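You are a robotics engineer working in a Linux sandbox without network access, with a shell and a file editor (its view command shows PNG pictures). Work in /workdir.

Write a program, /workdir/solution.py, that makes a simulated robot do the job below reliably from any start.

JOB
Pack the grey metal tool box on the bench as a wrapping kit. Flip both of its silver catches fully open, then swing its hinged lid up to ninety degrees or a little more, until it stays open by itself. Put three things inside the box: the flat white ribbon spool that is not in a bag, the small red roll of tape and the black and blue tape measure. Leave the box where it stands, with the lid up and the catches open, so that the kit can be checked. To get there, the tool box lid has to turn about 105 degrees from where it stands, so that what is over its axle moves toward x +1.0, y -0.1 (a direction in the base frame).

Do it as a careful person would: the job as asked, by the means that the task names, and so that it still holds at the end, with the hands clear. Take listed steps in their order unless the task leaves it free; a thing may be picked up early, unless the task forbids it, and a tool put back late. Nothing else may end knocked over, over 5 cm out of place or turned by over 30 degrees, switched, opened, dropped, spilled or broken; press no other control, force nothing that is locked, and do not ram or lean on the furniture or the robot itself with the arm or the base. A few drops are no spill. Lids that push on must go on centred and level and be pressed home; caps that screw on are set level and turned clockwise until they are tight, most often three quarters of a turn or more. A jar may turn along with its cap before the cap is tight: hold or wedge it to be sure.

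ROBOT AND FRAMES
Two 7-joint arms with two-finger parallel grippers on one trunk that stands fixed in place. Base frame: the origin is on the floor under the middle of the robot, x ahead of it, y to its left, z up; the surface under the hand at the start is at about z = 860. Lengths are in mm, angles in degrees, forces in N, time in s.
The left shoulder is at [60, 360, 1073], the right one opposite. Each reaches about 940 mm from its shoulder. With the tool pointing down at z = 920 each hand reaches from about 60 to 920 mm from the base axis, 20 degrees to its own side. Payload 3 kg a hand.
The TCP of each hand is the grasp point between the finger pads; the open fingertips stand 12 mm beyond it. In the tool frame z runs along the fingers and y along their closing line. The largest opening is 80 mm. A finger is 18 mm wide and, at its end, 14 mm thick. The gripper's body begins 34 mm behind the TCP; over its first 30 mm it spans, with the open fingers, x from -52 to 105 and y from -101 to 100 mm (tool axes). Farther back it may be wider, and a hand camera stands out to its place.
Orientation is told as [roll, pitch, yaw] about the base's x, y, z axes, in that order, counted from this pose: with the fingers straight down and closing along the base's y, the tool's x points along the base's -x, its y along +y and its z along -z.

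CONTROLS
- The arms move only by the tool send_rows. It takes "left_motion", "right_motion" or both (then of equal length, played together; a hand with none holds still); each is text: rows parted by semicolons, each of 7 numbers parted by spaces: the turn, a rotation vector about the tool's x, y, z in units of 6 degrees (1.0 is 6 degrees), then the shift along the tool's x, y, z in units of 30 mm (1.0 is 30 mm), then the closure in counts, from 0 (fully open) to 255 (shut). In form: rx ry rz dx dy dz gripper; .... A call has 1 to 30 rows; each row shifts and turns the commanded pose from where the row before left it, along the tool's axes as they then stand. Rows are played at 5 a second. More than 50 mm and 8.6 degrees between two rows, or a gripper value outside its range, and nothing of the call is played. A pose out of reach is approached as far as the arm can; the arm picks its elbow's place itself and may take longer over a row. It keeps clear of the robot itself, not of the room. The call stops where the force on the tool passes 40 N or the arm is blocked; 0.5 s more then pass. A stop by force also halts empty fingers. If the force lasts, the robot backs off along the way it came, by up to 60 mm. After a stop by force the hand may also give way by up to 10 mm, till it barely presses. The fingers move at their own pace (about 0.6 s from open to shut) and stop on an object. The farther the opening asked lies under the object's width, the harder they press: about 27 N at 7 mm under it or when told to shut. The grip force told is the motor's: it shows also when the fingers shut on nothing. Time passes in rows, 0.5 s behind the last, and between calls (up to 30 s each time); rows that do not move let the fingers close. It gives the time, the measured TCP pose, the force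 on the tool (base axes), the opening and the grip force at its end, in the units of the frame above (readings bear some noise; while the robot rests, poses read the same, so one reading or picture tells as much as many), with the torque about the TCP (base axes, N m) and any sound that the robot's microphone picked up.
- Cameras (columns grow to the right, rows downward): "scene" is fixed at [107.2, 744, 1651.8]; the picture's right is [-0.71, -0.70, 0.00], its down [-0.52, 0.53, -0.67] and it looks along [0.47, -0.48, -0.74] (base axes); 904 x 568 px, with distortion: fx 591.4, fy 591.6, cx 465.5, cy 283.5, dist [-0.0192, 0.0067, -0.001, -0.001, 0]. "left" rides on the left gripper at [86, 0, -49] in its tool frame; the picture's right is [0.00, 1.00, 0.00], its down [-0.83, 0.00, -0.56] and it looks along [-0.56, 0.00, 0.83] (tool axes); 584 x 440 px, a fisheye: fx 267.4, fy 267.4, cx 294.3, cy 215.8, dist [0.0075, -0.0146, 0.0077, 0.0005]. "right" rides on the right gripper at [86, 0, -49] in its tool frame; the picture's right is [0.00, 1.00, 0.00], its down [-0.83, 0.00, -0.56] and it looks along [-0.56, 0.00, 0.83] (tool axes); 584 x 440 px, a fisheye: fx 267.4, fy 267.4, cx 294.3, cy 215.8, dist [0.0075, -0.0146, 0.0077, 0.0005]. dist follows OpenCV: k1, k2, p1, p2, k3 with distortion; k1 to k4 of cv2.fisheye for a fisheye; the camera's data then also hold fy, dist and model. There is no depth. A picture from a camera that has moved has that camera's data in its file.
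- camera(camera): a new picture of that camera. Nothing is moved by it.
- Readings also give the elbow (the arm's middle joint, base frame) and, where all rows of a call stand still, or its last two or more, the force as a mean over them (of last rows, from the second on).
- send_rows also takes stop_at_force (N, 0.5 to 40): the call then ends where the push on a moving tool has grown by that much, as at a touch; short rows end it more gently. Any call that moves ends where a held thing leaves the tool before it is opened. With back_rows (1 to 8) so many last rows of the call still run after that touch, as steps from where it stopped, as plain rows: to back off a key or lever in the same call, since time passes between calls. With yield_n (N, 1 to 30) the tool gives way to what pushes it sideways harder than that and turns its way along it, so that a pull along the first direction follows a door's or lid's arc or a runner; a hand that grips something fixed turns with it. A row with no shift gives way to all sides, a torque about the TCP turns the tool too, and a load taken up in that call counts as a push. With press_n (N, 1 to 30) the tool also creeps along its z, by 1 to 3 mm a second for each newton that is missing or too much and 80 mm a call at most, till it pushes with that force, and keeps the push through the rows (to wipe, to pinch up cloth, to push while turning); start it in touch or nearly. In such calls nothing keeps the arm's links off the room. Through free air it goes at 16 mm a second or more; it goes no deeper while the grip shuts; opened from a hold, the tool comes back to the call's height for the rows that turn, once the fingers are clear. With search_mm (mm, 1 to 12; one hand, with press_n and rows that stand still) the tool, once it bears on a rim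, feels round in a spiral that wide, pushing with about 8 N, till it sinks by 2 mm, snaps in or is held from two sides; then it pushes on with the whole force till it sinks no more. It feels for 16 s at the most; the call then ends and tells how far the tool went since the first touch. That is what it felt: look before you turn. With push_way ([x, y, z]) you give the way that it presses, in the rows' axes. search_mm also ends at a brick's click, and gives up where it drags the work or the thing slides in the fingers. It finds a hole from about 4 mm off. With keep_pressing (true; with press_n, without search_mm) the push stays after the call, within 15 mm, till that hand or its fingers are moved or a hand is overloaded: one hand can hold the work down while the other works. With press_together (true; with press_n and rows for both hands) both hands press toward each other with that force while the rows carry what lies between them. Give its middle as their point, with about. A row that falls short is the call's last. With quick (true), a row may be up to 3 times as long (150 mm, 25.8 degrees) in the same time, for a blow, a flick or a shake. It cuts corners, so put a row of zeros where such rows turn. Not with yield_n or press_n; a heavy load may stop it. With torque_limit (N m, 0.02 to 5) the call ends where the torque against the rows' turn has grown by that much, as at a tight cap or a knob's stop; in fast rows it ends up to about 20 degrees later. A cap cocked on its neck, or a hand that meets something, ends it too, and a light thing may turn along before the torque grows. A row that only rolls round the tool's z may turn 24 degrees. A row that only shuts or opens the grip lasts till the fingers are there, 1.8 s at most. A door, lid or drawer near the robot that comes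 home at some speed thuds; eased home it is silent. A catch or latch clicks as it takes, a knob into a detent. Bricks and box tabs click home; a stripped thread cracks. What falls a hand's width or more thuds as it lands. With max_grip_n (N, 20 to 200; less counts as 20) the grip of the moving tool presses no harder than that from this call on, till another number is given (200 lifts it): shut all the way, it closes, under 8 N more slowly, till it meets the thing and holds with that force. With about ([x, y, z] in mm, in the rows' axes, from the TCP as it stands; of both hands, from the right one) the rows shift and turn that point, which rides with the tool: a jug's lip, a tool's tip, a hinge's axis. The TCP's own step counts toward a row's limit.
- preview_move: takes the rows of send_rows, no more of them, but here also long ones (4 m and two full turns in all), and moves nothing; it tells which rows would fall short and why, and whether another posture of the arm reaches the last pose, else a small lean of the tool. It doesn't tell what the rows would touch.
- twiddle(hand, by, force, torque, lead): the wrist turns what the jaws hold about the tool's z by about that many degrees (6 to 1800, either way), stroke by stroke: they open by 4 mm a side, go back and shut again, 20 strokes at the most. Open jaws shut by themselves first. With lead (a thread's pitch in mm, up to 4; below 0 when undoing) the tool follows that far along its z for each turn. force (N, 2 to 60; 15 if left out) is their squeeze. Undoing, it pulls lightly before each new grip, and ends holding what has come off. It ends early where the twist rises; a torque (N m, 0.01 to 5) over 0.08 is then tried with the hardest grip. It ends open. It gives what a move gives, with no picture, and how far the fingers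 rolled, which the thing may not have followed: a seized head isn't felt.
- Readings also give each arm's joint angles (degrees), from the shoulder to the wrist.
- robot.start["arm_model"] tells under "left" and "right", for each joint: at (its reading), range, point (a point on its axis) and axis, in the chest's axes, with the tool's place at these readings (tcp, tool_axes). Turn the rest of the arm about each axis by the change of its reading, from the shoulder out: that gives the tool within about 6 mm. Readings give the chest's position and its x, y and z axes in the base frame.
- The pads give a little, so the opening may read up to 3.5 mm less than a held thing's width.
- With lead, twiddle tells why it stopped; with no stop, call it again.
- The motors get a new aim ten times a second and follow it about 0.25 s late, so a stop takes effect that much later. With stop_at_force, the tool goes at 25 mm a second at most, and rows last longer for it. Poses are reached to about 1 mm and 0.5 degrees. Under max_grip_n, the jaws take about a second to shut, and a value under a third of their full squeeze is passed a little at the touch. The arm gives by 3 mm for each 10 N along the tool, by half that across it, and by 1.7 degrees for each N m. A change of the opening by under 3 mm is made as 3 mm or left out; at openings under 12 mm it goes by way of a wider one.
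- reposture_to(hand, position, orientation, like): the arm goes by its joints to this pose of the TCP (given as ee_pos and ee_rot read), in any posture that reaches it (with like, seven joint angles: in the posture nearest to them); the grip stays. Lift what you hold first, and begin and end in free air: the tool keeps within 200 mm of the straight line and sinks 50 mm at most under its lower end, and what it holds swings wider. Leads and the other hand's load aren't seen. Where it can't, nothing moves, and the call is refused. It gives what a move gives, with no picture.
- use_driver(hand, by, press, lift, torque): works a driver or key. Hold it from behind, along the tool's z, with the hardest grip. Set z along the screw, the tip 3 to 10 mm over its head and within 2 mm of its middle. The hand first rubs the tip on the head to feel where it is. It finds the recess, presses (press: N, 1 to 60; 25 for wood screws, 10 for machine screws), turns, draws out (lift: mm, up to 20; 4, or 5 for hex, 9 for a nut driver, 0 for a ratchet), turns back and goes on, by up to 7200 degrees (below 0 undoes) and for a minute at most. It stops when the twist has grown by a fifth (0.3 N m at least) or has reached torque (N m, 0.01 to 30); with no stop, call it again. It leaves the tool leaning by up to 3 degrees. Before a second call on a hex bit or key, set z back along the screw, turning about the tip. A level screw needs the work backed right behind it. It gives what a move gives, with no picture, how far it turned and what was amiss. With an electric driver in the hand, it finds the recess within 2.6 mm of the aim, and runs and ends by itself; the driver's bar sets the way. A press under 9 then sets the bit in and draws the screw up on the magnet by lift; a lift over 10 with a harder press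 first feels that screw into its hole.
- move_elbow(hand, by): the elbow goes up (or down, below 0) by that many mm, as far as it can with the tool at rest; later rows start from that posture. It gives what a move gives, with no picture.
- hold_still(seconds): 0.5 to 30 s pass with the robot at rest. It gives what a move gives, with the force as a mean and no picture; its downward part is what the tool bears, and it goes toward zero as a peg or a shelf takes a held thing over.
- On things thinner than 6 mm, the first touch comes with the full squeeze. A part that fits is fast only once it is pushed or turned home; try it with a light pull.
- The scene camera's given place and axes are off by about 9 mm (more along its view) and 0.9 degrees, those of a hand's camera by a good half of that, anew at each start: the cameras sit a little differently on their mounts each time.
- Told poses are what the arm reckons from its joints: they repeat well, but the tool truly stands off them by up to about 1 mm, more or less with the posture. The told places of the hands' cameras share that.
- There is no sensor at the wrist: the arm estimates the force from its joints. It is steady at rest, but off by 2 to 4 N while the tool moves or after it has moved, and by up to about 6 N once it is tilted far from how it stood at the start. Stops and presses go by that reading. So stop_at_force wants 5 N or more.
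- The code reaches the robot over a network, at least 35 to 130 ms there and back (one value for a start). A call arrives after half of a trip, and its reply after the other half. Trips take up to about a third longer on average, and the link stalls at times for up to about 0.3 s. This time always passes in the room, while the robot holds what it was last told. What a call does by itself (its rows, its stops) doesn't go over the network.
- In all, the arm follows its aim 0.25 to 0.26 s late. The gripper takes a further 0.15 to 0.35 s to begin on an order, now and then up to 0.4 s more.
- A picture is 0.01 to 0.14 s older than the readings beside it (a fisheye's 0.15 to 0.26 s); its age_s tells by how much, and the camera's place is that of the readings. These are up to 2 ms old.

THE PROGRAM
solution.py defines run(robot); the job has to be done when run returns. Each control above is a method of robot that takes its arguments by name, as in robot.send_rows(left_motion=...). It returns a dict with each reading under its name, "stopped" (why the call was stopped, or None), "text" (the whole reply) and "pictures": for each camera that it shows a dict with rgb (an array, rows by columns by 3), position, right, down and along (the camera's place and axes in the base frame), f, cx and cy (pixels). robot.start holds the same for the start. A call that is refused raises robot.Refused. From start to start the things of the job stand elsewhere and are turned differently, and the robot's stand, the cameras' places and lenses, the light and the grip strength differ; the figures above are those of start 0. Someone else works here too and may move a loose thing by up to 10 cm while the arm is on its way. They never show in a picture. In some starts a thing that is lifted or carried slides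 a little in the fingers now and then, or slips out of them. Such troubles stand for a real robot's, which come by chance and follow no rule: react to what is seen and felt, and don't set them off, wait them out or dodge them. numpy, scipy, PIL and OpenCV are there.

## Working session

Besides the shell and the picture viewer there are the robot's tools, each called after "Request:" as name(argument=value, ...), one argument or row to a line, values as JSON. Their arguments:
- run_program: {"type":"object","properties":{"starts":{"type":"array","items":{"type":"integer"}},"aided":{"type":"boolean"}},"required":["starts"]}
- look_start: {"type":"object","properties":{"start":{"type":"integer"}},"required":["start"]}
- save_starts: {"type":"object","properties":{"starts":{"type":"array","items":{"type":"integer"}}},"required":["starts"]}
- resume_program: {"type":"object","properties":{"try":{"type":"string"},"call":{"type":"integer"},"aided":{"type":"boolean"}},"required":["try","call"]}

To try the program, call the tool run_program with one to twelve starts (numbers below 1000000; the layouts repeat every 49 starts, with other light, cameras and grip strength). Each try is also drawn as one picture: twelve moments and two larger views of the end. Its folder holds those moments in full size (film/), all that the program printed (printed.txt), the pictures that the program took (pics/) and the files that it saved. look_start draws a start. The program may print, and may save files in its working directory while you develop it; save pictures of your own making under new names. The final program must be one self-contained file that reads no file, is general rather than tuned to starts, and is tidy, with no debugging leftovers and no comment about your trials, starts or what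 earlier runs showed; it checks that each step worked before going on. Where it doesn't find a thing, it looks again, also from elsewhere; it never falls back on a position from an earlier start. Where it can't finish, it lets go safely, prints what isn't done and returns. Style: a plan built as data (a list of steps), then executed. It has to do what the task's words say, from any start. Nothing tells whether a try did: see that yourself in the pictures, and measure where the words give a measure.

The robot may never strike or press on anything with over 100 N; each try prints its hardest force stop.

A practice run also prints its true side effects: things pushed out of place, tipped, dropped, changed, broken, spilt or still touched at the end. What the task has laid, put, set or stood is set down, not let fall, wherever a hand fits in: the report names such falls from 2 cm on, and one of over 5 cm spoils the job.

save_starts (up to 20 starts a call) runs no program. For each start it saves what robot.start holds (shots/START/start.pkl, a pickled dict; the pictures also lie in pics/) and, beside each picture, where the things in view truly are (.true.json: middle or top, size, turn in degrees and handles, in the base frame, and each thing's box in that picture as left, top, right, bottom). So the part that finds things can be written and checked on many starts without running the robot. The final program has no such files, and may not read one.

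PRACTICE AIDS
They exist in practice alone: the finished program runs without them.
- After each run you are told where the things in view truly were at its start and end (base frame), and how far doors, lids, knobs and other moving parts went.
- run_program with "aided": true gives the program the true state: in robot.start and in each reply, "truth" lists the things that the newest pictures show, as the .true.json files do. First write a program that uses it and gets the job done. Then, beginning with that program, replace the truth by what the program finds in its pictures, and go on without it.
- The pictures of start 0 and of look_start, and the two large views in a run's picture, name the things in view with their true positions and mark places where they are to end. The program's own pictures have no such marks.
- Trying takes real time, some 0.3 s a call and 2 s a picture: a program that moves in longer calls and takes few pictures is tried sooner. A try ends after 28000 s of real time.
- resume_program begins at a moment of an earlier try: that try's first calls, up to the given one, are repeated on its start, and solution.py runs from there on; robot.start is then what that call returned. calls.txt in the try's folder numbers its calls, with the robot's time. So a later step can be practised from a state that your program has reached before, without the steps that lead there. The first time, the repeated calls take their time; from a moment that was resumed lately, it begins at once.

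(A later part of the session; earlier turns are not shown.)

```bash
cd /workdir && cat src/00_head.py src/10_arm.py src/20_rig.py
```

```text
"""Pack the tool box: flip both catches, swing the lid up, set three things down inside.

Lengths are in mm, angles in degrees and forces in N. A pose is a 4 x 4 matrix.
The job is the list PLAN at the end of the file, which run() works through.
"""
import contextlib
import itertools
import math
from dataclasses import dataclass, field, replace
from functools import cached_property, partial

import cv2
import numpy as np
from scipy.optimize import least_squares
from scipy.spatial.transform import Rotation

BENCH = 860.0               # height of the bench top
CEILING = BENCH + 250.0     # hands travel above this, clear of what stands on the bench
SIDES = ("left", "right")
OTHER = {"left": "right", "right": "left"}


class Setback(Exception):
    """A step did not work out; it may be tried again."""


# ---------------------------------------------------------------- geometry

def frame(origin=(0, 0, 0), axes=np.eye(3)):
    pose = np.eye(4)
    pose[:3, :3], pose[:3, 3] = axes, origin
    return pose


def shift(x=0.0, y=0.0, z=0.0):
    return frame((x, y, z))


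def spin(axis, radians):
    """Rotation matrices about x, y or z for an array of angles."""
    k = "xyz".index(axis)
    i, j = (k + 1) % 3, (k + 2) % 3
    axes = np.zeros(np.shape(radians) + (3, 3))
    axes[..., k, k] = 1
    axes[..., i, i] = axes[..., j, j] = np.cos(radians)
    axes[..., j, i] = np.sin(radians)
    axes[..., i, j] = -axes[..., j, i]
    return axes


def turn(axis, degrees):
    return frame(axes=spin(axis, math.radians(degrees)))


def apply(pose, points):
    return np.asarray(points, float) @ pose[:3, :3].T + pose[:3, 3]


def inverse(pose):
    return frame(-pose[:3, :3].T @ pose[:3, 3], pose[:3, :3].T)


def unit(vectors):
    return vectors / np.maximum(np.linalg.norm(vectors, axis=-1, keepdims=True), 1e-9)


def gap(a, b):
    """Distance and angle between two poses."""
    cosine = (np.trace(a[:3, :3].T @ b[:3, :3]) - 1) / 2
    return np.linalg.norm(a[:3, 3] - b[:3, 3]), math.degrees(math.acos(np.clip(cosine, -1, 1)))


def subdivide(path, step, angle):
    """The poses that follow path[0], at most step and angle apart."""
    poses = []
    for a, b in zip(path, path[1:]):
        distance, swing = gap(a, b)
        count = max(1, math.ceil(max(distance / step, swing / angle)))
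        twist = Rotation.from_matrix(a[:3, :3].T @ b[:3, :3]).as_rotvec()
        for part in np.arange(1, count + 1) / count:
            poses.append(frame(a[:3, 3] + part * (b[:3, 3] - a[:3, 3]),
                               a[:3, :3] @ Rotation.from_rotvec(part * twist).as_matrix()))
    return poses


def circle(radius, z, count=24):
    angles = np.linspace(0, 2 * np.pi, count, endpoint=False)
    return np.stack([radius * np.cos(angles), radius * np.sin(angles), np.full(count, z)], -1)


def cylinder(radius, low, high):
    return np.vstack([circle(radius, low), circle(radius, high)])


def corners(low, high, rounding=0.0):
    """Points whose hull is a block with rounded edges."""
    signs = np.array(list(itertools.product((-1, 1), repeat=3)))
    tips = np.where(signs < 0, np.add(low, rounding), np.subtract(high, rounding))
    if not rounding:
        return tips
    ways = unit(np.array(list(itertools.product((0, 1, 2), repeat=3))[1:], float))
    ways = np.unique(ways.round(6), axis=0)
    return (tips[:, None] + rounding * signs[:, None] * ways).reshape(-1, 3)


@dataclass
class Solid:
    """A block, or an upright cylinder, to keep clear of."""
    pose: np.ndarray
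    low: tuple
    high: tuple
    round: bool = False

    def distance(self, points):
        x, y, z = np.tensordot(self.pose[:3, :3], points - self.pose[:3, 3], (0, -1))
        local = (np.hypot(x, y), 0 * y, z) if self.round else (x, y, z)
        beyond = [np.maximum(low - v, v - high) for v, low, high in zip(local, self.low, self.high)]
        outside = np.sqrt(sum(np.maximum(v, 0) ** 2 for v in beyond))
        return outside + np.minimum(np.maximum.reduce(beyond), 0)

    def hides(self, eye, points):
        """Whether the block stands between an eye and each of some points."""
        start = apply(inverse(self.pose), eye)
        lines = apply(inverse(self.pose), points) - start + 1e-9
        near, far = (self.low - start) / lines, (self.high - start) / lines
        enter, leave = np.minimum(near, far).max(-1), np.maximum(near, far).min(-1)
        return (0 < enter) & (enter < np.minimum(leave, 1))


def clearance(points, solids, radii=0.0):
    """The least distance from a set of balls (last axis but one) to the solids."""
    least = np.full(points.shape[:-2], np.inf)
    for solid in solids:
        least = np.minimum(least, (solid.distance(points) - radii).min(-1))
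    return least


DOWN = frame(axes=np.diag([-1.0, 1.0, -1.0]))     # the tool at roll, pitch and yaw zero


def tool(position, yaw=0.0, lean=0.0):
    """A tool pose; a positive lean raises the side that carries the camera."""
    return frame(position) @ turn("z", yaw) @ turn("y", lean) @ DOWN


# ---------------------------------------------------------------- the arms

UPPER_ARM, CRANK, FOREARM, WRIST, HAND = 316.0, 82.5, 384.0, 88.0, 207.0

# Balls (x, y, z, radius) that wrap the right arm, by link; the left arm is its mirror image.
LINK_BALLS = {
    0: [(0, 0, -250, 85), (0, 0, -170, 68), (0, 0, -80, 80), (0, -70, 0, 60), (0, 70, 0, 60)],
    1: [(0, 25, 70, 72), (0, 0, 150, 64)],
    2: [(-70, -10, -80, 62), (-40, -40, -40, 58), (0, -62, 0, 58)],
    3: [(0, 62, 0, 58), (0, 0, 0, 58), (-40, 35, 45, 58), (-82, 0, 90, 62)],
    4: [(0, 0, -245, 57), (0, 10, -205, 56), (0, 30, -160, 53), (0, 50, -110, 50),
        (0, 68, -55, 48), (0, 82, 0, 47), (0, 45, 0, 47)],
    5: [(0, 0, 0, 48), (0, -12, 0, 46), (-44, -10, 0, 50), (-88, 0, -35, 48), (-88, 0, 25, 48)],
    6: [(0, 0, -135, 50), (0, -62, -125, 34), (0, -68, -68, 44), (0, 0, -68, 44), (0, 68, -68, 44),
        (0, -42, -10, 27), (0, 0, -8, 24), (0, 42, -10, 27),
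        (94, 0, -64, 24), (52, 0, -85, 20), (-38, 0, -64, 27)],
}
BALL_LINK = np.concatenate([[link] * len(balls) for link, balls in LINK_BALLS.items()])
BALL_RADIUS = np.concatenate([[ball[3] for ball in balls] for balls in LINK_BALLS.values()])
NEAR_BALLS = BALL_LINK <= 1
LIMB_BALLS = (BALL_LINK >= 2) & (BALL_LINK <= 5)
FAR_BALLS = BALL_LINK >= 5


def hand_points(opening):
    """Points on the edges of the fingers, the gripper's body and its camera (tool frame)."""
    edges = []
    for sx, sy in itertools.product((-1, 1), repeat=2):
        pad = opening / 2
        edges += [((9, pad, 12), (10, pad, -34)), ((9, pad + 14, 12), (11, pad + 24, -34)),
                  ((20, 101, -35), (22, 101, -100)), ((31, 80, -37), (31, 80, -100)),
                  ((31, 0, -37), (31, 80, -37)), ((28, 88, -105), (28, 88, -145))]
        edges[-6:] = [np.multiply(edge, (sx, sy, 1)) for edge in edges[-6:]]
    for y in (-1, 1):
        edges += [((-53, 18 * y, -45), (-53, 18 * y, -82)), ((99, 13 * y, -47), (112, 13 * y, -66)),
                  ((76, 13 * y, -62), (99, 13 * y, -47)), ((30, 6 * y, -90), (76, 6 * y, -70))]
    edges += [((x, y, -105), (x, y, -175)) for x, y, _ in circle(44, 0, 12)]
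    return np.vstack([np.linspace(a, b, 1 + math.ceil(math.dist(a, b) / 12)) for a, b in edges])


def tip_depth(lean):
    """How far the fingertips of a leaning tool reach below its TCP."""
    return 12 * math.cos(math.radians(lean)) + 9 * math.sin(math.radians(lean))


class Arm:
    """The kinematics and the shape of one arm. Joint angles come in arrays of any shape."""

    def __init__(self, side, start):
        model = start["arm_model"][side]
        self.side = side
        self.shoulder = np.add(model["point"][1], start["chest position"])
        self.low, self.high = np.array(model["range"], float).T
        self.mirror = 1 if side == "right" else -1
        self.signs = np.array([self.mirror, 1] * 3 + [self.mirror])

    def links(self, joints):
        """Origin and axes of each link; the last link is the tool."""
        angles = np.radians(joints) * self.signs
        axes = list(itertools.accumulate(
            (spin(axis, angles[..., k]) for k, axis in enumerate("zyzyzyz")), np.matmul))
        elbow = self.shoulder + axes[2] @ (CRANK, 0, UPPER_ARM)
        wrist = elbow + axes[3] @ (-CRANK, 0, FOREARM)
        tcp = wrist + axes[5] @ (-WRIST, 0, HAND)
        shoulder = np.broadcast_to(self.shoulder, elbow.shape)
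        return list(zip([shoulder, shoulder, elbow, elbow, wrist, wrist, tcp], axes))

    def pose(self, joints):
        return frame(*self.links(joints)[-1])

    def balls(self, joints):
        return np.concatenate([
            origin[..., None, :]
            + (np.array(LINK_BALLS[k])[:, :3] * (1, self.mirror, 1)) @ np.swapaxes(axes, -1, -2)
            for k, (origin, axes) in enumerate(self.links(joints))], -2)

    def slack(self, joints):
        """Degrees left to the nearest joint limit or to the stretched elbow."""
        to_limits = np.minimum(joints - self.low, self.high - joints).min(-1)
        return np.minimum(to_limits, (joints[..., 3] - 31) * 0.75)

    def swivel(self, joints):
        """How far the elbow is swung from its highest place."""
        links = self.links(joints)
        line = unit(links[4][0] - self.shoulder)
        hinge = links[3][1][..., 1]
        return np.degrees(np.arccos(np.clip(
            (hinge * unit(np.cross((0, 0, 1.0), line))).sum(-1), -1, 1)))

    def postures(self, pose, spacing=3.0):
        """The joint angles that reach a pose, over the range of the last joint."""
        q7 = np.radians(np.arange(self.low[6], self.high[6], spacing)) * self.mirror
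        link6 = pose[:3, :3] @ spin("z", -q7)
        line = pose[:3, 3] - link6 @ (-WRIST, 0, HAND) - self.shoulder
        a, b = math.hypot(UPPER_ARM, CRANK), math.hypot(FOREARM, CRANK)
        bend_a, bend_b = math.atan2(CRANK, UPPER_ARM), math.atan2(CRANK, FOREARM)
        local = np.einsum("nij,ni->nj", link6, line)
        with np.errstate(invalid="ignore"):
            q4 = bend_a + bend_b + np.arccos(((line * line).sum(-1) - a * a - b * b) / (2 * a * b))
            across, along = a * np.sin(bend_a - q4) - CRANK, a * np.cos(bend_a - q4) + FOREARM
            roll = np.arcsin(-local[:, 1] / across)
        found = []
        for q5 in (roll, np.copysign(np.pi, roll) - roll):
            q6 = np.arctan2(across * np.cos(q5), along) - np.arctan2(local[:, 0], local[:, 2])
            q6 = (q6 + np.pi / 2) % (2 * np.pi) - np.pi / 2
            upper = link6 @ spin("y", -q6) @ spin("z", -q5) @ spin("y", -q4)
            sign = np.where(upper[:, 0, 2] >= upper[:, 2, 0], 1.0, -1.0)
            q1 = np.arctan2(sign * upper[:, 1, 2], sign * upper[:, 0, 2])
            q2 = sign * np.arccos(np.clip(upper[:, 2, 2], -1, 1))
            q3 = np.arctan2(sign * upper[:, 2, 1], -sign * upper[:, 2, 0])
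            found.append(np.degrees(np.stack([q1, q2, q3, q4, q5, q6, q7], -1)) * self.signs)
        found = np.vstack(found)
        found = found[np.isfinite(found).all(-1)]
        return found[(self.slack(found) > 3) & (self.swivel(found) < 85)]

    def follow(self, joints, poses):
        """Track poses with the least joint motion, as the controller does.

        Returns the joint angles at each pose, and the worst miss of each starting posture.
        """
        course, miss = [], np.zeros(len(joints))
        for pose in poses:
            for _ in range(3):
                links = self.links(joints)
                tcp, axes = links[-1]
                error = np.hstack([(pose[:3, 3] - tcp) / 1000,
                                   np.cross(axes, pose[:3, :3], axisa=1, axisb=0).sum(1) / 2])
                hinges = np.stack([r[..., 2 - k % 2] for k, (_, r) in enumerate(links)], 1)
                levers = np.stack([tcp - origin for origin, _ in links], 1) / 1000
                effect = np.concatenate([np.cross(hinges, levers), hinges], -1)
                normal = np.swapaxes(effect, 1, 2) @ effect + 1e-5 * np.eye(6)
                change = (effect @ np.linalg.solve(normal, error[..., None]))[..., 0]
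                joints = joints + np.degrees(change) * self.signs
            miss = np.maximum(miss, 1000 * np.linalg.norm(error[:, :3], axis=-1))
            course.append(joints)
        return np.array(course), miss


def ball_gap(a, which_a, b, which_b):
    """The least distance between some balls of one arm and some of another."""
    a, b = a[..., which_a, :], b[..., which_b, :]
    square = ((a * a).sum(-1)[..., :, None] + (b * b).sum(-1)[..., None, :]
              - 2 * a @ np.swapaxes(b, -1, -2))
    radii = BALL_RADIUS[which_a, None] + BALL_RADIUS[which_b]
    return (np.sqrt(np.maximum(square, 0)) - radii).min((-1, -2))

# ---------------------------------------------------------------- the robot

class Rig:
    """The robot: what it last reported, and the calls that move it."""

    def __init__(self, robot):
        self.robot, self.reading = robot, robot.start
        self.arms = {side: Arm(side, robot.start) for side in SIDES}
        self.aim = {side: self.pose(side) for side in SIDES}
        self.closure = dict.fromkeys(SIDES, 0)

    def pose(self, side):
        axes = Rotation.from_euler("xyz", self.reading[side + "_ee_rot"], degrees=True)
        return frame(self.reading[side + "_ee_pos"], axes.as_matrix()) @ DOWN

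    def joints(self, side):
        return np.array(self.reading[side + "_joint angles"], float)

    def opening(self, side):
        return self.reading[side + "_opening"]

    def play(self, side, poses, **limits):
        """Send one row for each pose; tells whether all of them were played."""
        for first in range(0, len(poses), 30):
            rows = []
            for pose in poses[first:first + 30]:
                change = inverse(self.aim[side]) @ pose
                twist = Rotation.from_matrix(change[:3, :3]).as_rotvec(degrees=True)
                numbers = " ".join(f"{v:.4f}" for v in (*twist / 6, *change[:3, 3] / 30))
                rows.append(f"{numbers} {self.closure[side]}")
                self.aim[side] = pose
            self.reading = self.robot.send_rows(**{side + "_motion": ";".join(rows)}, **limits)
            if self.reading["stopped"]:
                self.aim[side] = self.pose(side)
                return False
        return True

    def move(self, side, path, step=30.0, **limits):
        """Go along a path of poses; tells whether the hand got to its end."""
        distance, angle = gap(self.aim[side], self.pose(side))
        if distance > 2.5 or angle > 1.2:
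            self.aim[side] = self.pose(side)
        return self.play(side, subdivide([self.aim[side], *path], step, 6.0), **limits)

    def travel(self, side, path, step=30.0, **limits):
        """Go along a path on which nothing should be in the way."""
        if not self.move(side, path, step, **limits) or gap(self.pose(side), path[-1])[0] > 6:
            raise Setback(f"the {side} hand fell short of its aim ({self.reading['stopped']})")

    def jaws(self, side, opening):
        """Drive the fingers to an opening, and tell where they came to rest."""
        closure = round(255 * (1 - opening / 80))
        if closure != self.closure[side]:
            self.closure[side] = closure
            self.play(side, [self.aim[side]] * 4)
        return self.opening(side)

    def hop(self, side, joints, splits=3):
        """Go to a posture by the joints, in shorter legs if the robot refuses the whole way."""
        pose = self.arms[side].pose(joints)
        angles = Rotation.from_matrix((pose @ DOWN)[:3, :3]).as_euler("xyz", degrees=True)
        try:
            self.reading = self.robot.reposture_to(hand=side, position=pose[:3, 3].tolist(),
                                                   orientation=angles.tolist(), like=joints.tolist())
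        except self.robot.Refused:
            if not splits:
                raise
            for stop in ((self.joints(side) + joints) / 2, joints):
                self.hop(side, stop, splits - 1)
        self.aim[side] = self.pose(side)
        if gap(self.aim[side], pose)[0] > 10:
            raise Setback(f"the {side} arm was stopped on its way ({self.reading['stopped']})")
```

```bash
cd /workdir && cat src/30_world.py src/40_plan.py
```

```text
# ---------------------------------------------------------------- the box and the things

# The box's frame lies on the bench under its middle; x runs along it, and the hinge is at +y.
HALF_LENGTH, HALF_WIDTH, RIM, LID_TOP, WALL = 190.0, 95.0, 120.0, 142.0, 4.0
HINGE = shift(0, 98, RIM)
LID_OPEN = 105.0
CATCHES = (-120.0, 120.0)   # x of each catch's pivot, and of the peg on the lid that it hooks over
CATCH_Y, CATCH_Z, CATCH_OPEN = -100.0, 102.0, 80.0
PEG_Y, PEG_Z = -104.5, 132.0


def lid_frame(box, angle):
    """The box's frame, carried along with the lid."""
    return box @ HINGE @ turn("x", -angle) @ inverse(HINGE)


def catch_frame(box, x, angle):
    """A frame on a catch's pivot, carried along with the catch."""
    return box @ shift(x, CATCH_Y, CATCH_Z) @ turn("y", -angle)


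def box_solids(box, angle):
    """The four walls, the lid and its handle."""
    x, y, lid = HALF_LENGTH, HALF_WIDTH, lid_frame(box, angle)
    return [Solid(box, (-x, -y, 0), (x, WALL - y, RIM)), Solid(box, (-x, y - WALL, 0), (x, y, RIM)),
            Solid(box, (-x, -y, 0), (WALL - x, y, RIM)), Solid(box, (x - WALL, -y, 0), (x, y, RIM)),
            Solid(lid, (-x, -y, RIM), (x, y, LID_TOP)), Solid(lid, (-54, -6, LID_TOP), (54, 6, 176))]


@dataclass(frozen=True, eq=False)
class Shape:
    """A thing as it rests on one of its sides; the fingers close along its y."""
    size: tuple
    round: bool
    width: float            # between the pads when it is held
    spread: float           # the opening with which the fingers come and go
    body: np.ndarray        # points whose hull is the part that the cameras look for
    offset: float = 0.0     # from its middle to the TCP, along the closing line
    waist: float = 0.0      # height of the TCP, if not as low as the fingers allow

    def bounds(self):
        length, width, height = self.size
        return (-length / 2, -width / 2, 0), (length / 2, width / 2, height)

    def points(self):
        """Points round its foot and its top, and one under its middle."""
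        rings = cylinder(1, 0, 1)
        if not self.round:
            rings[:, :2] /= abs(rings[:, :2]).max(-1, keepdims=True)
        return np.vstack([rings, (0, 0, 0)]) * self.bounds()[1]

    def grips(self):
        """Ways to hold it: the tool's lean, and the tool's pose in its frame."""
        for lean in (0, 8, 15, 22, 29, 36, 43):
            lowest = tip_depth(lean) + max(3, lean / 3 - 4)
            for y in {self.offset, -self.offset}:
                yield lean, tool((0, y, max(self.waist, lowest)), 0, lean)

    def turns(self):
        """Yaws at which the fingers can take it, each with its skew; closing askew turns it square."""
        if self.round:
            return [(yaw, 0) for yaw in range(0, 360, 10)]
        return [(yaw + skew, skew) for yaw in (0, 180) for skew in range(-36, 37, 12)
                if self.width + 18 * math.sin(math.radians(abs(skew)))
                < (self.spread - 6) * math.cos(math.radians(skew))]


@dataclass(frozen=True, eq=False)
class Thing:
    name: str
    shapes: tuple           # the usual one first
    berth: float            # how far from the box's middle it should be stowed


# The tape measure on its side: a case with a flat foot and a round top, and a disc on each face.
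CASE = np.vstack([[(side * x, y - 33, z) for side in (-1, 1) for z in (3, 33) for x, y in
                   ((35, 0), (35, 12), (33, 35), (30, 46), (24, 56), (14, 63), (0, 66))], cylinder(27, 0, 36)])
UPRIGHT = turn("x", 90) @ shift(z=-18)

SPOOL = Thing("ribbon spool", berth=108, shapes=(
    Shape((135, 135, 23), True, 52, 68, circle(67.5, 23, 48), offset=41),))
ROLL = Thing("roll of tape", berth=76, shapes=(
    Shape((62, 62, 19), True, 62, 80, cylinder(31, 0, 19)),
    Shape((62, 19, 62), False, 19, 50, apply(shift(z=31) @ turn("x", 90), cylinder(31, -9.5, 9.5)), waist=42)))
MEASURE = Thing("tape measure", berth=0, shapes=(
    Shape((72, 32, 67), False, 32, 62, apply(shift(z=33) @ UPRIGHT, CASE), waist=47),
    Shape((72, 66, 32), False, 66, 80, CASE - (0, 0, 2))))
THINGS = (SPOOL, ROLL, MEASURE)


@dataclass
class Place:
    """Where a thing is; the pose's origin lies under its middle."""
    shape: Shape
    pose: np.ndarray

    def solid(self):
        return Solid(self.pose, *self.shape.bounds(), round=self.shape.round)


CELL = 2.0                  # MAP holds the points of a grid on the bench, this far apart
MAP = np.stack(np.meshgrid(np.arange(100, 1150, CELL), np.arange(-900, 950, CELL), BENCH, indexing="ij"), -1)[:, :, 0]
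GRID, STEP = MAP[::2, ::2], 2 * CELL    # a coarser one


def look_up(image, points):
    """The values of a coarse map under some points."""
    cells = np.round((points - GRID[0, 0])[..., :2] / STEP).astype(int)
    return image[tuple(np.moveaxis(np.clip(cells, 0, np.subtract(image.shape, 1)), -1, 0))]


@dataclass
class World:
    """What is known of the bench."""
    box: np.ndarray = None
    lid: float = 0.0
    catches: dict = field(default_factory=dict)
    places: dict = field(default_factory=dict)
    front: float = None         # x of the bench's near edge
    room: np.ndarray = None     # a coarse map of the distance to the bench's edge and to its other things

    def solids(self, *left_out):
        things = [place.solid() for thing, place in self.places.items() if thing not in left_out]
        return things + ([] if self.box is None else box_solids(self.box, self.lid))

    def is_mapped(self):
        return self.room is not None

    def is_catch_open(self, x):
        return self.catches.get(x, 0) >= CATCH_OPEN - 10

    def is_lid_up(self):
        return self.lid >= 92

    def is_inside(self, pose):
        x, y, z = (inverse(self.box) @ pose)[:3, 3]
        return abs(x) < HALF_LENGTH and abs(y) < HALF_WIDTH and z < RIM / 2

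    def cuts_wall(self, points):
        """Whether the points of a body lie on both sides of a wall of the box."""
        body = Solid(self.box, (-HALF_LENGTH, -HALF_WIDTH, -RIM), (HALF_LENGTH, HALF_WIDTH, RIM))
        distances = body.distance(points)
        return distances.min() < -WALL - 3 and distances.max() > 3

    def is_packed(self, thing):
        return thing in self.places and self.is_inside(self.places[thing].pose)

    def is_behind_box(self, thing):
        x, y, _ = (inverse(self.box) @ self.places[thing].pose)[:3, 3]
        return abs(x) < HALF_LENGTH + 150 and 0 < y < HALF_WIDTH + 250 and not self.is_packed(thing)

# ---------------------------------------------------------------- planning the arms' motion

GATE = CEILING + 75.0       # height at which the hand begins and ends its work on something
HOVER = 75.0                # the last part of a way down is straight, and this long
UP = np.array([0.0, 0.0, 1.0])
LOOKOUT = GATE + 145.0      # height from which the hand looks down on something
HANDY = (440.0, 50.0, BENCH)    # a place that both arms reach with ease
TRUNK = Solid(np.eye(4), (-400, -90, 0), (-120, 90, 2000))
PARKED = {"left": tool((280, 850, 1320), 65), "right": tool((280, -850, 1320), -65)}


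def layer(top):
    """All that lies ahead of the robot, up to a height."""
    return Solid(np.eye(4), (180, -2000, 0), (2000, 2000, top))


def shortage(value, wanted):
    """A cost that is 0 for what is wanted or more, and 1 for nothing."""
    return np.maximum(0, 1 - value / wanted) ** 2


@dataclass
class Move:
    """A way of doing something: a hand, its path from the gate on, and the posture at the gate."""
    cost: float
    side: str
    path: list
    joints: np.ndarray = None
    way: partial = None


class Planner:
    def __init__(self, rig, world):
        self.rig, self.world = rig, world
        self.random = np.random.default_rng(0)
        self.failures = []      # moves that did not work out
        self.parked = {side: min(arm.postures(PARKED[side]), key=arm.swivel) for side, arm in rig.arms.items()}

    @staticmethod
    def own_room(balls, others):
        """How far an arm stays from its own shoulder and from the other arm."""
        return np.minimum(ball_gap(balls, FAR_BALLS, balls, NEAR_BALLS),
                          ball_gap(balls, ~NEAR_BALLS, others, BALL_LINK >= 0) - 15)

    def remoteness(self, side, pose):
        """The cost of working to one side of the shoulder."""
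        return abs(pose[1, 3] - self.rig.arms[side].shoulder[1]) / 150

    def distrust(self, move):
        """The cost of being like moves that have failed."""
        return 3 * sum(np.less(gap(move.path[-1], failed.path[-1]), (15, 20)).all()
                       for failed in self.failures if failed.side == move.side)

    def posture(self, move):
        """The move with its best posture and the cost of that, or None if the arm cannot do it."""
        arm, other = self.rig.arms[move.side], OTHER[move.side]
        starts = arm.postures(move.path[0], 4.0)
        if not len(starts) or not len(arm.postures(move.path[-1], 4.0)):
            return None
        course, miss = arm.follow(starts, move.path[:1] + subdivide(move.path, 40, 10))
        balls = arm.balls(course)
        limbs, radii = balls[..., LIMB_BALLS, :], BALL_RADIUS[LIMB_BALLS]
        room = clearance(limbs, self.world.solids() + [TRUNK], radii).min(0)
        height = clearance(limbs, [layer(BENCH + 40)], radii).min(0)
        own = self.own_room(balls, self.rig.arms[other].balls(self.parked[other])).min(0)
        slack = arm.slack(course).min(0)
        cost = (12 * shortage(room, 30) + 8 * shortage(height, 80) + 8 * shortage(own, 40)
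                + 8 * shortage(slack, 14) + (arm.swivel(course).max(0) / 45) ** 2 + (course[0, :, 4] / 120) ** 2)
        cost[(miss > 8) | (np.minimum.reduce([room, height, own]) < 0) | (slack < 3)] = np.inf
        if not np.isfinite(cost).any():
            return None
        return replace(move, cost=move.cost + cost.min(), joints=starts[cost.argmin()])

    def best(self, moves, bound=np.inf):
        """The cheapest of the moves that an arm can do for less than the bound, or None."""
        found = None
        moves = (replace(move, cost=move.cost + self.distrust(move)) for move in moves)
        for move in sorted(moves, key=lambda move: move.cost):
            if move.cost > bound - 0.3:
                break
            move = self.posture(move)
            if move and move.cost < bound:
                found, bound = move, move.cost
        return found

    def gate(self, side, pose, way=UP):
        """The pose some way up from a given one, drawn in if the arm would be stretched there."""
        gate = shift(*way * max(0.0, GATE - pose[2, 3]) / way[2]) @ pose
        line = apply(gate, (0, 0, -HAND)) - self.rig.arms[side].shoulder
        excess = np.hypot(*line[:2]) - math.sqrt(max(730.0 ** 2 - line[2] ** 2, 0))
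        return shift(*-unit(line[:2]) * max(excess, 0)) @ gate

    def descent(self, side, pose, hover=HOVER):
        return [self.gate(side, pose), shift(z=hover) @ pose, pose]

    def sweep_cost(self, side, starts, ends, load):
        """The cost of straight moves in joint space, infinite for those that are not clear."""
        arm, other = self.rig.arms[side], OTHER[side]
        parts = np.linspace(0, 1, 19)[:, None]
        joints = starts + parts[..., None] * (ends - starts)
        balls, (tcp, axes) = arm.balls(joints), arm.links(joints)[-1]
        solids = self.world.solids() + [TRUNK, layer(CEILING)]
        room = np.minimum(clearance(balls[..., ~NEAR_BALLS, :], solids, BALL_RADIUS[~NEAR_BALLS]),
                          self.own_room(balls, self.rig.arms[other].balls(self.rig.joints(other))))
        if load is not None:
            room = np.minimum(room, clearance(tcp[..., None, :] + load @ np.swapaxes(axes, -1, -2), solids))
        # An arm that begins too close to something may draw away from it.
        room = (room + np.maximum(0, 5 - room[0]) * np.maximum(0, 1 - 3 * parts)).min(0)
        tilt = np.degrees(np.arccos(np.clip(-axes[..., 2, 2], -1, 1)))
        is_steady = tilt.max(0) < (90 if load is None else np.maximum(48, tilt[0] + 2))
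        length = np.linalg.norm(np.diff(tcp, axis=0), axis=-1).sum(0)
        cost = 10 * shortage(room, 35) + length / 300 + np.abs(ends - starts).max(-1) / 100
        if load is not None:    # what is carried should stay low, and over the bare bench
            cost += (np.maximum(0, tcp[..., 2] - GATE) / 40 + np.maximum(0, self.world.front + 120 - tcp[..., 0]) / 10
                     + 5 * shortage(look_up(self.world.room, tcp), 200)).mean(0)
        return np.where((room > 0) & is_steady, cost, np.inf)

    def route(self, side, goal, load=None):
        """Postures that lead from where the arm is to the goal; the load is points on the tool."""
        arm, start = self.rig.arms[side], self.rig.joints(side)
        stops, cost = [start, goal], self.sweep_cost(side, start[None], goal[None], load)[0]
        plain = np.abs(goal - start).max() / 100 + gap(arm.pose(start), arm.pose(goal))[0] / 300
        for spread in (10, 20, 35, 50):
            if cost < plain + spread / 10:
                break
            vias = start + self.random.uniform(0, 1, (200, 1)) * (goal - start)
            vias = vias + self.random.normal(0, spread, vias.shape)
            vias = vias[arm.slack(vias) > 8]
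            costs = (self.sweep_cost(side, start[None], vias, load)
                     + self.sweep_cost(side, vias, goal[None], load))
            if costs.min(initial=np.inf) < cost:
                stops, cost = [start, vias[costs.argmin()], goal], costs.min()
        if not np.isfinite(cost):
            raise Setback(f"there is no clear way for the {side} arm")
        return [hop for a, b in zip(stops, stops[1:]) for hop in self.hops(arm, a, b)]

    def hops(self, arm, start, end):
        """Split a straight move in joint space until the tool stays near each chord."""
        tcp = arm.links(np.linspace(start, end, 9))[-1][0]
        stray = np.linalg.norm(tcp - np.linspace(tcp[0], tcp[-1], 9), axis=-1).max()
        if stray < 120 and tcp[:, 2].min() > tcp[[0, -1], 2].min() - 25:
            return [end]
        middle = (start + end) / 2
        return self.hops(arm, start, middle) + self.hops(arm, middle, end)

    # -- the catches and the lid

    def box_tool(self, camera, tilt, slant=0.0):
        """The tool closing along the box, its camera toward the hinge (1) or away from it (-1).

        Its wrist is tilted to the catches' side, and slanted along the box.
        """
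        axes = frame(axes=self.world.box[:3, :3]) @ turn("y", slant) @ turn("x", tilt)
        return axes @ tool((0, 0, 0), -90 * camera)

    def catch_path(self, x, camera, tilt, slant):
        """One open finger sweeps the fin of a catch over and down, the hand staying alongside the box."""
        hand = self.box_tool(camera, tilt, slant) @ shift(0, camera * (54 if x < 0 else -40), -12)
        hand = shift(z=14 * math.sin(math.radians(max(slant, 0)))) @ hand
        path = [shift(*apply(catch_frame(self.world.box, x, angle), (-6, -19, 28))) @ hand
                for angle in np.linspace(-32, CATCH_OPEN + 8, 11)]
        return [shift(z=45) @ path[0], *path]

    def catch_ways(self, x):
        solids, hand = self.world.solids(), hand_points(80)
        for camera, tilt, slant in itertools.product((1, -1), (8, 12, 18), (0, 10, -10, 20, -20)):
            way = partial(self.catch_path, x, camera, tilt, slant)
            room = min(clearance(apply(pose, hand), solids) for pose in way())
            if room > 4:
                yield 10 * shortage(room, 10) + (camera < 0) + abs(tilt - 12) / 6 + abs(slant) / 7, way

    def lid_path(self, x, camera, tilt, end_tilt, end_angle):
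        """The fingers pinch a peg of the lid, which turns between them as they carry it over."""
        box, path = self.world.box, []
        for part in np.linspace(self.world.lid / end_angle, 1, 31):
            peg = apply(lid_frame(box, part * end_angle), (x, PEG_Y, PEG_Z))
            hand = self.box_tool(camera, tilt + part * (end_tilt - tilt))
            path.append(shift(*peg) @ hand @ shift(-4 * camera, 0, -7))
        before = shift(*box[:3, :3] @ (0, -8, 35)) @ path[0]
        after = shift(*box[:3, :3] @ (0, -10, 45)) @ path[-1]
        return [before, *path, after]

    def lid_ways(self):
        for x, camera, tilt, (end_tilt, end_angle) in itertools.product(
                CATCHES, (1, -1), (20, 10), ((-20, 103), (-10, 103), (-10, 98), (0, 98))):
            cost = (20 - tilt) / 10 + (20 + end_tilt) / 10 + (103 - end_angle) / 5
            yield cost, partial(self.lid_path, x, camera, tilt, end_tilt, end_angle)

    def work_on_box(self, ways):
        """The best of some ways, each a cost and a function that gives a path for the box as it stands."""
        moves = []
        for (cost, way), side in itertools.product(list(ways), SIDES):
            path = way()
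            moves.append(Move(cost + self.remoteness(side, path[-1]), side, [self.gate(side, path[0]), *path], way=way))
        move = self.best(moves)
        if move is None:
            raise Setback("neither arm can reach that part of the box")
        return move

    # -- taking things and setting them down

    def crowding(self, points):
        """The cost of bringing points of the hand down over the other things on the bench."""
        depth = np.clip(1 - (points[:, 2] - BENCH) / 120, 0.05, 1) ** 3
        taken = (look_up(self.world.room, points) == 0) & (points[:, 0] > self.world.front)
        return 6 * np.average(taken, weights=depth)

    def approaches(self, side, pose, hand, solids, cost):
        """Moves down to a pose that keep the hand's points clear: from above, or else along the tool."""
        hover = pose @ shift(z=-HOVER)
        for extra, way in ((0, UP), (1, -pose[:3, 2])):
            path = [self.gate(side, hover, way), hover, pose]
            room = clearance(np.vstack([apply(p, hand) for p in subdivide(path, 40, 10)]), solids)
            if room > 4:
                yield Move(cost + extra + 10 * shortage(room, 30) + self.crowding(apply(pose, hand)), side, path)
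            if room > 30:
                break

    def takings(self, side, thing, grip):
        """Moves that take a thing from where it is."""
        place, solids, hand = self.world.places[thing], self.world.solids(thing), hand_points(80)
        for yaw, skew in place.shape.turns():
            yield from self.approaches(side, place.pose @ turn("z", yaw) @ grip, hand, solids, (skew / 15) ** 2)

    def effort(self, thing):
        """The cost of the easiest way to take a thing."""
        least = np.inf
        for (lean, grip), side in itertools.product(self.world.places[thing].shape.grips(), SIDES):
            base = (lean / 15) ** 2
            move = base < least and self.best(self.takings(side, thing, grip), least - base)
            least = base + move.cost if move else least
        return least

    def stowings(self, thing, grip):
        """Costs and poses of the tool that set a thing on the box's floor, or else on the spool there."""
        shape, box = self.world.places[thing].shape, self.world.box
        points = np.vstack([apply(grip, hand_points(shape.spread)), shape.points()])
        points = points[points[:, 2] < RIM + 60]
        across = np.arange(-44.0, 45, 3)[:, None] * box[:3, 1]
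        levels = [(0, WALL, self.world.solids(thing), None)]
        if thing is not SPOOL and self.world.is_packed(SPOOL):
            spool = self.world.places[SPOOL]
            levels.append((9, WALL + spool.shape.size[2], self.world.solids(thing, SPOOL), spool.pose[:2, 3]))
        for (cost, z, solids, base), yaw, x in itertools.product(
                levels, (82, 90, 98, 262, 270, 278), (0, 20, -20, 44, -44, 62, -62, 76, -76, 108, -108)):
            pose = box @ shift(x, 0, z) @ turn("z", yaw)
            room = clearance(apply(pose, points) + across[:, None], solids)
            if base is not None:
                room = np.minimum(room, 52 - np.linalg.norm((pose[:3, 3] + across)[:, :2] - base, axis=-1))
            if room.max() > 3:
                cost += 20 * shortage(room.max(), 10) + abs(abs(x) - thing.berth) / 30
                yield cost, shift(*across[room.argmax()]) @ pose @ grip

    def carry(self, thing, targets, bound=np.inf):
        """The cheapest way to take a thing and set it down: (grip, taking, setting) or None.

        For a grip, targets gives the costs and the poses of the tool that set the thing down.
        """
        found = None
        for lean, grip in self.world.places[thing].shape.grips():
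            base, poses = (lean / 15) ** 2, None
            for side in SIDES:
                taking = base < bound and self.best(self.takings(side, thing, grip), bound - base)
                if not taking:
                    continue
                poses = list(targets(grip)) if poses is None else poses
                setting = self.best((Move(cost, side, self.descent(side, pose, RIM + 25))
                                     for cost, pose in poses), bound - base - taking.cost)
                if setting:
                    bound = base + taking.cost + setting.cost
                    found = grip, taking, setting
        return found

    def leeway(self, thing):
        """A coarse map of the room that a thing would have around it, also beside the raised lid."""
        solids = replace(self.world, lid=LID_OPEN).solids(thing) + box_solids(self.world.box, 0)
        room = clearance(GRID[..., None, :] + np.outer((10, RIM, 250), UP), solids)
        return np.minimum(room, self.world.room) - thing.shapes[0].size[0] / 2

    def free_spots(self, thing):
        """Costs and places on the bare bench at which both arms get at a thing."""
        room = self.leeway(thing)
        costs = 5 * shortage(room, 70) + np.linalg.norm(GRID - HANDY, axis=-1) / 100
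        return [(costs[cell], *GRID[cell][:2]) for cell in peaks((room > 15) / (1 + costs), 3, 15)]

    def way_clear(self, thing):
        """The shift over bare bench that gains a thing the most room, or None."""
        ways = np.arange(0, 121, 10)[:, None, None] * circle(1, 0)
        room = look_up(self.leeway(thing), self.world.places[thing].pose[:3, 3] + ways)
        passable = np.logical_and.accumulate(room >= min(room[0, 0], 0) - STEP) & (room > 5)
        gains = passable * (np.minimum(room, 70) - room[0, 0] - np.linalg.norm(ways, axis=-1) / 10)
        return ways.reshape(-1, 3)[gains.argmax()] if gains.max() > 10 else None

    def dragging(self, thing):
        """A move that sets the shut fingers on a thing and slides it into the clear, or None."""
        place, way, moves = self.world.places[thing], self.way_clear(thing), []
        if way is None:
            return None
        for side, yaw, lean in itertools.product(SIDES, range(0, 360, 20), (0, 15, 30, 43)):
            pose = tool(place.pose[:3, 3] + (place.shape.size[2] + tip_depth(lean)) * UP, yaw, lean)
            for move in self.approaches(side, pose, hand_points(0), self.world.solids(thing), (lean / 25) ** 2):
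                moves.append(replace(move, path=[*move.path, shift(*way) @ pose]))
        return self.best(moves)

    def restings(self, thing, spots, grip):
        """Costs and poses of the tool that set a thing on the bench, at spots with their costs."""
        shape, solids = self.world.places[thing].shape, self.world.solids(thing)
        hand = hand_points(shape.spread)
        for (cost, x, y), yaw in itertools.product(spots, range(0, 360, 30)):
            pose = shift(x, y, BENCH) @ turn("z", yaw) @ grip
            room = clearance(apply(pose, hand), solids)
            if room > 10:
                yield cost + 10 * shortage(room, 40) + self.crowding(apply(pose, hand)), pose

    # -- looking

    def side_view(self, face):
        """A move that shows the box's long side at -y (face -1) or at +y (face 1) from above and outside."""
        moves = []
        for side, out, along, lean in itertools.product(SIDES, (140, 110, 80), (0, 60, -60), (0, 15)):
            pose = self.world.box @ tool((along, face * (out + 10), GATE - BENCH), -90 * face, lean)
            cost = self.remoteness(side, pose) + (140 - out) / 30 + abs(along) / 60 + lean / 15
            moves.append(Move(cost, side, [pose]))
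        return self.best(moves)

    def top_view(self, aim):
        """A move that shows the origin of a pose from above, looking along its x if the arms can."""
        moves, hand, solids = [], hand_points(80), self.world.solids()
        for side, swing, skew, drop in itertools.product(SIDES, (0, 180, 90, -90), (0, 25, -25), (0, 70, 140)):
            wanted = (shift(z=LOOKOUT - drop - aim[2, 3]) @ aim @ turn("z", swing) @ shift(-150)
                      @ turn("z", skew) @ tool((76, 0, 0), 0, 10))
            pose = self.gate(side, wanted)
            if clearance(apply(pose, hand), solids) > 35:
                cost = 5 * (swing != 0) + abs(skew) / 25 + drop / 70 + gap(pose, wanted)[0] / 40
                moves.append(Move(cost + self.remoteness(side, pose) / 2, side, [pose]))
        return self.best(moves)
```

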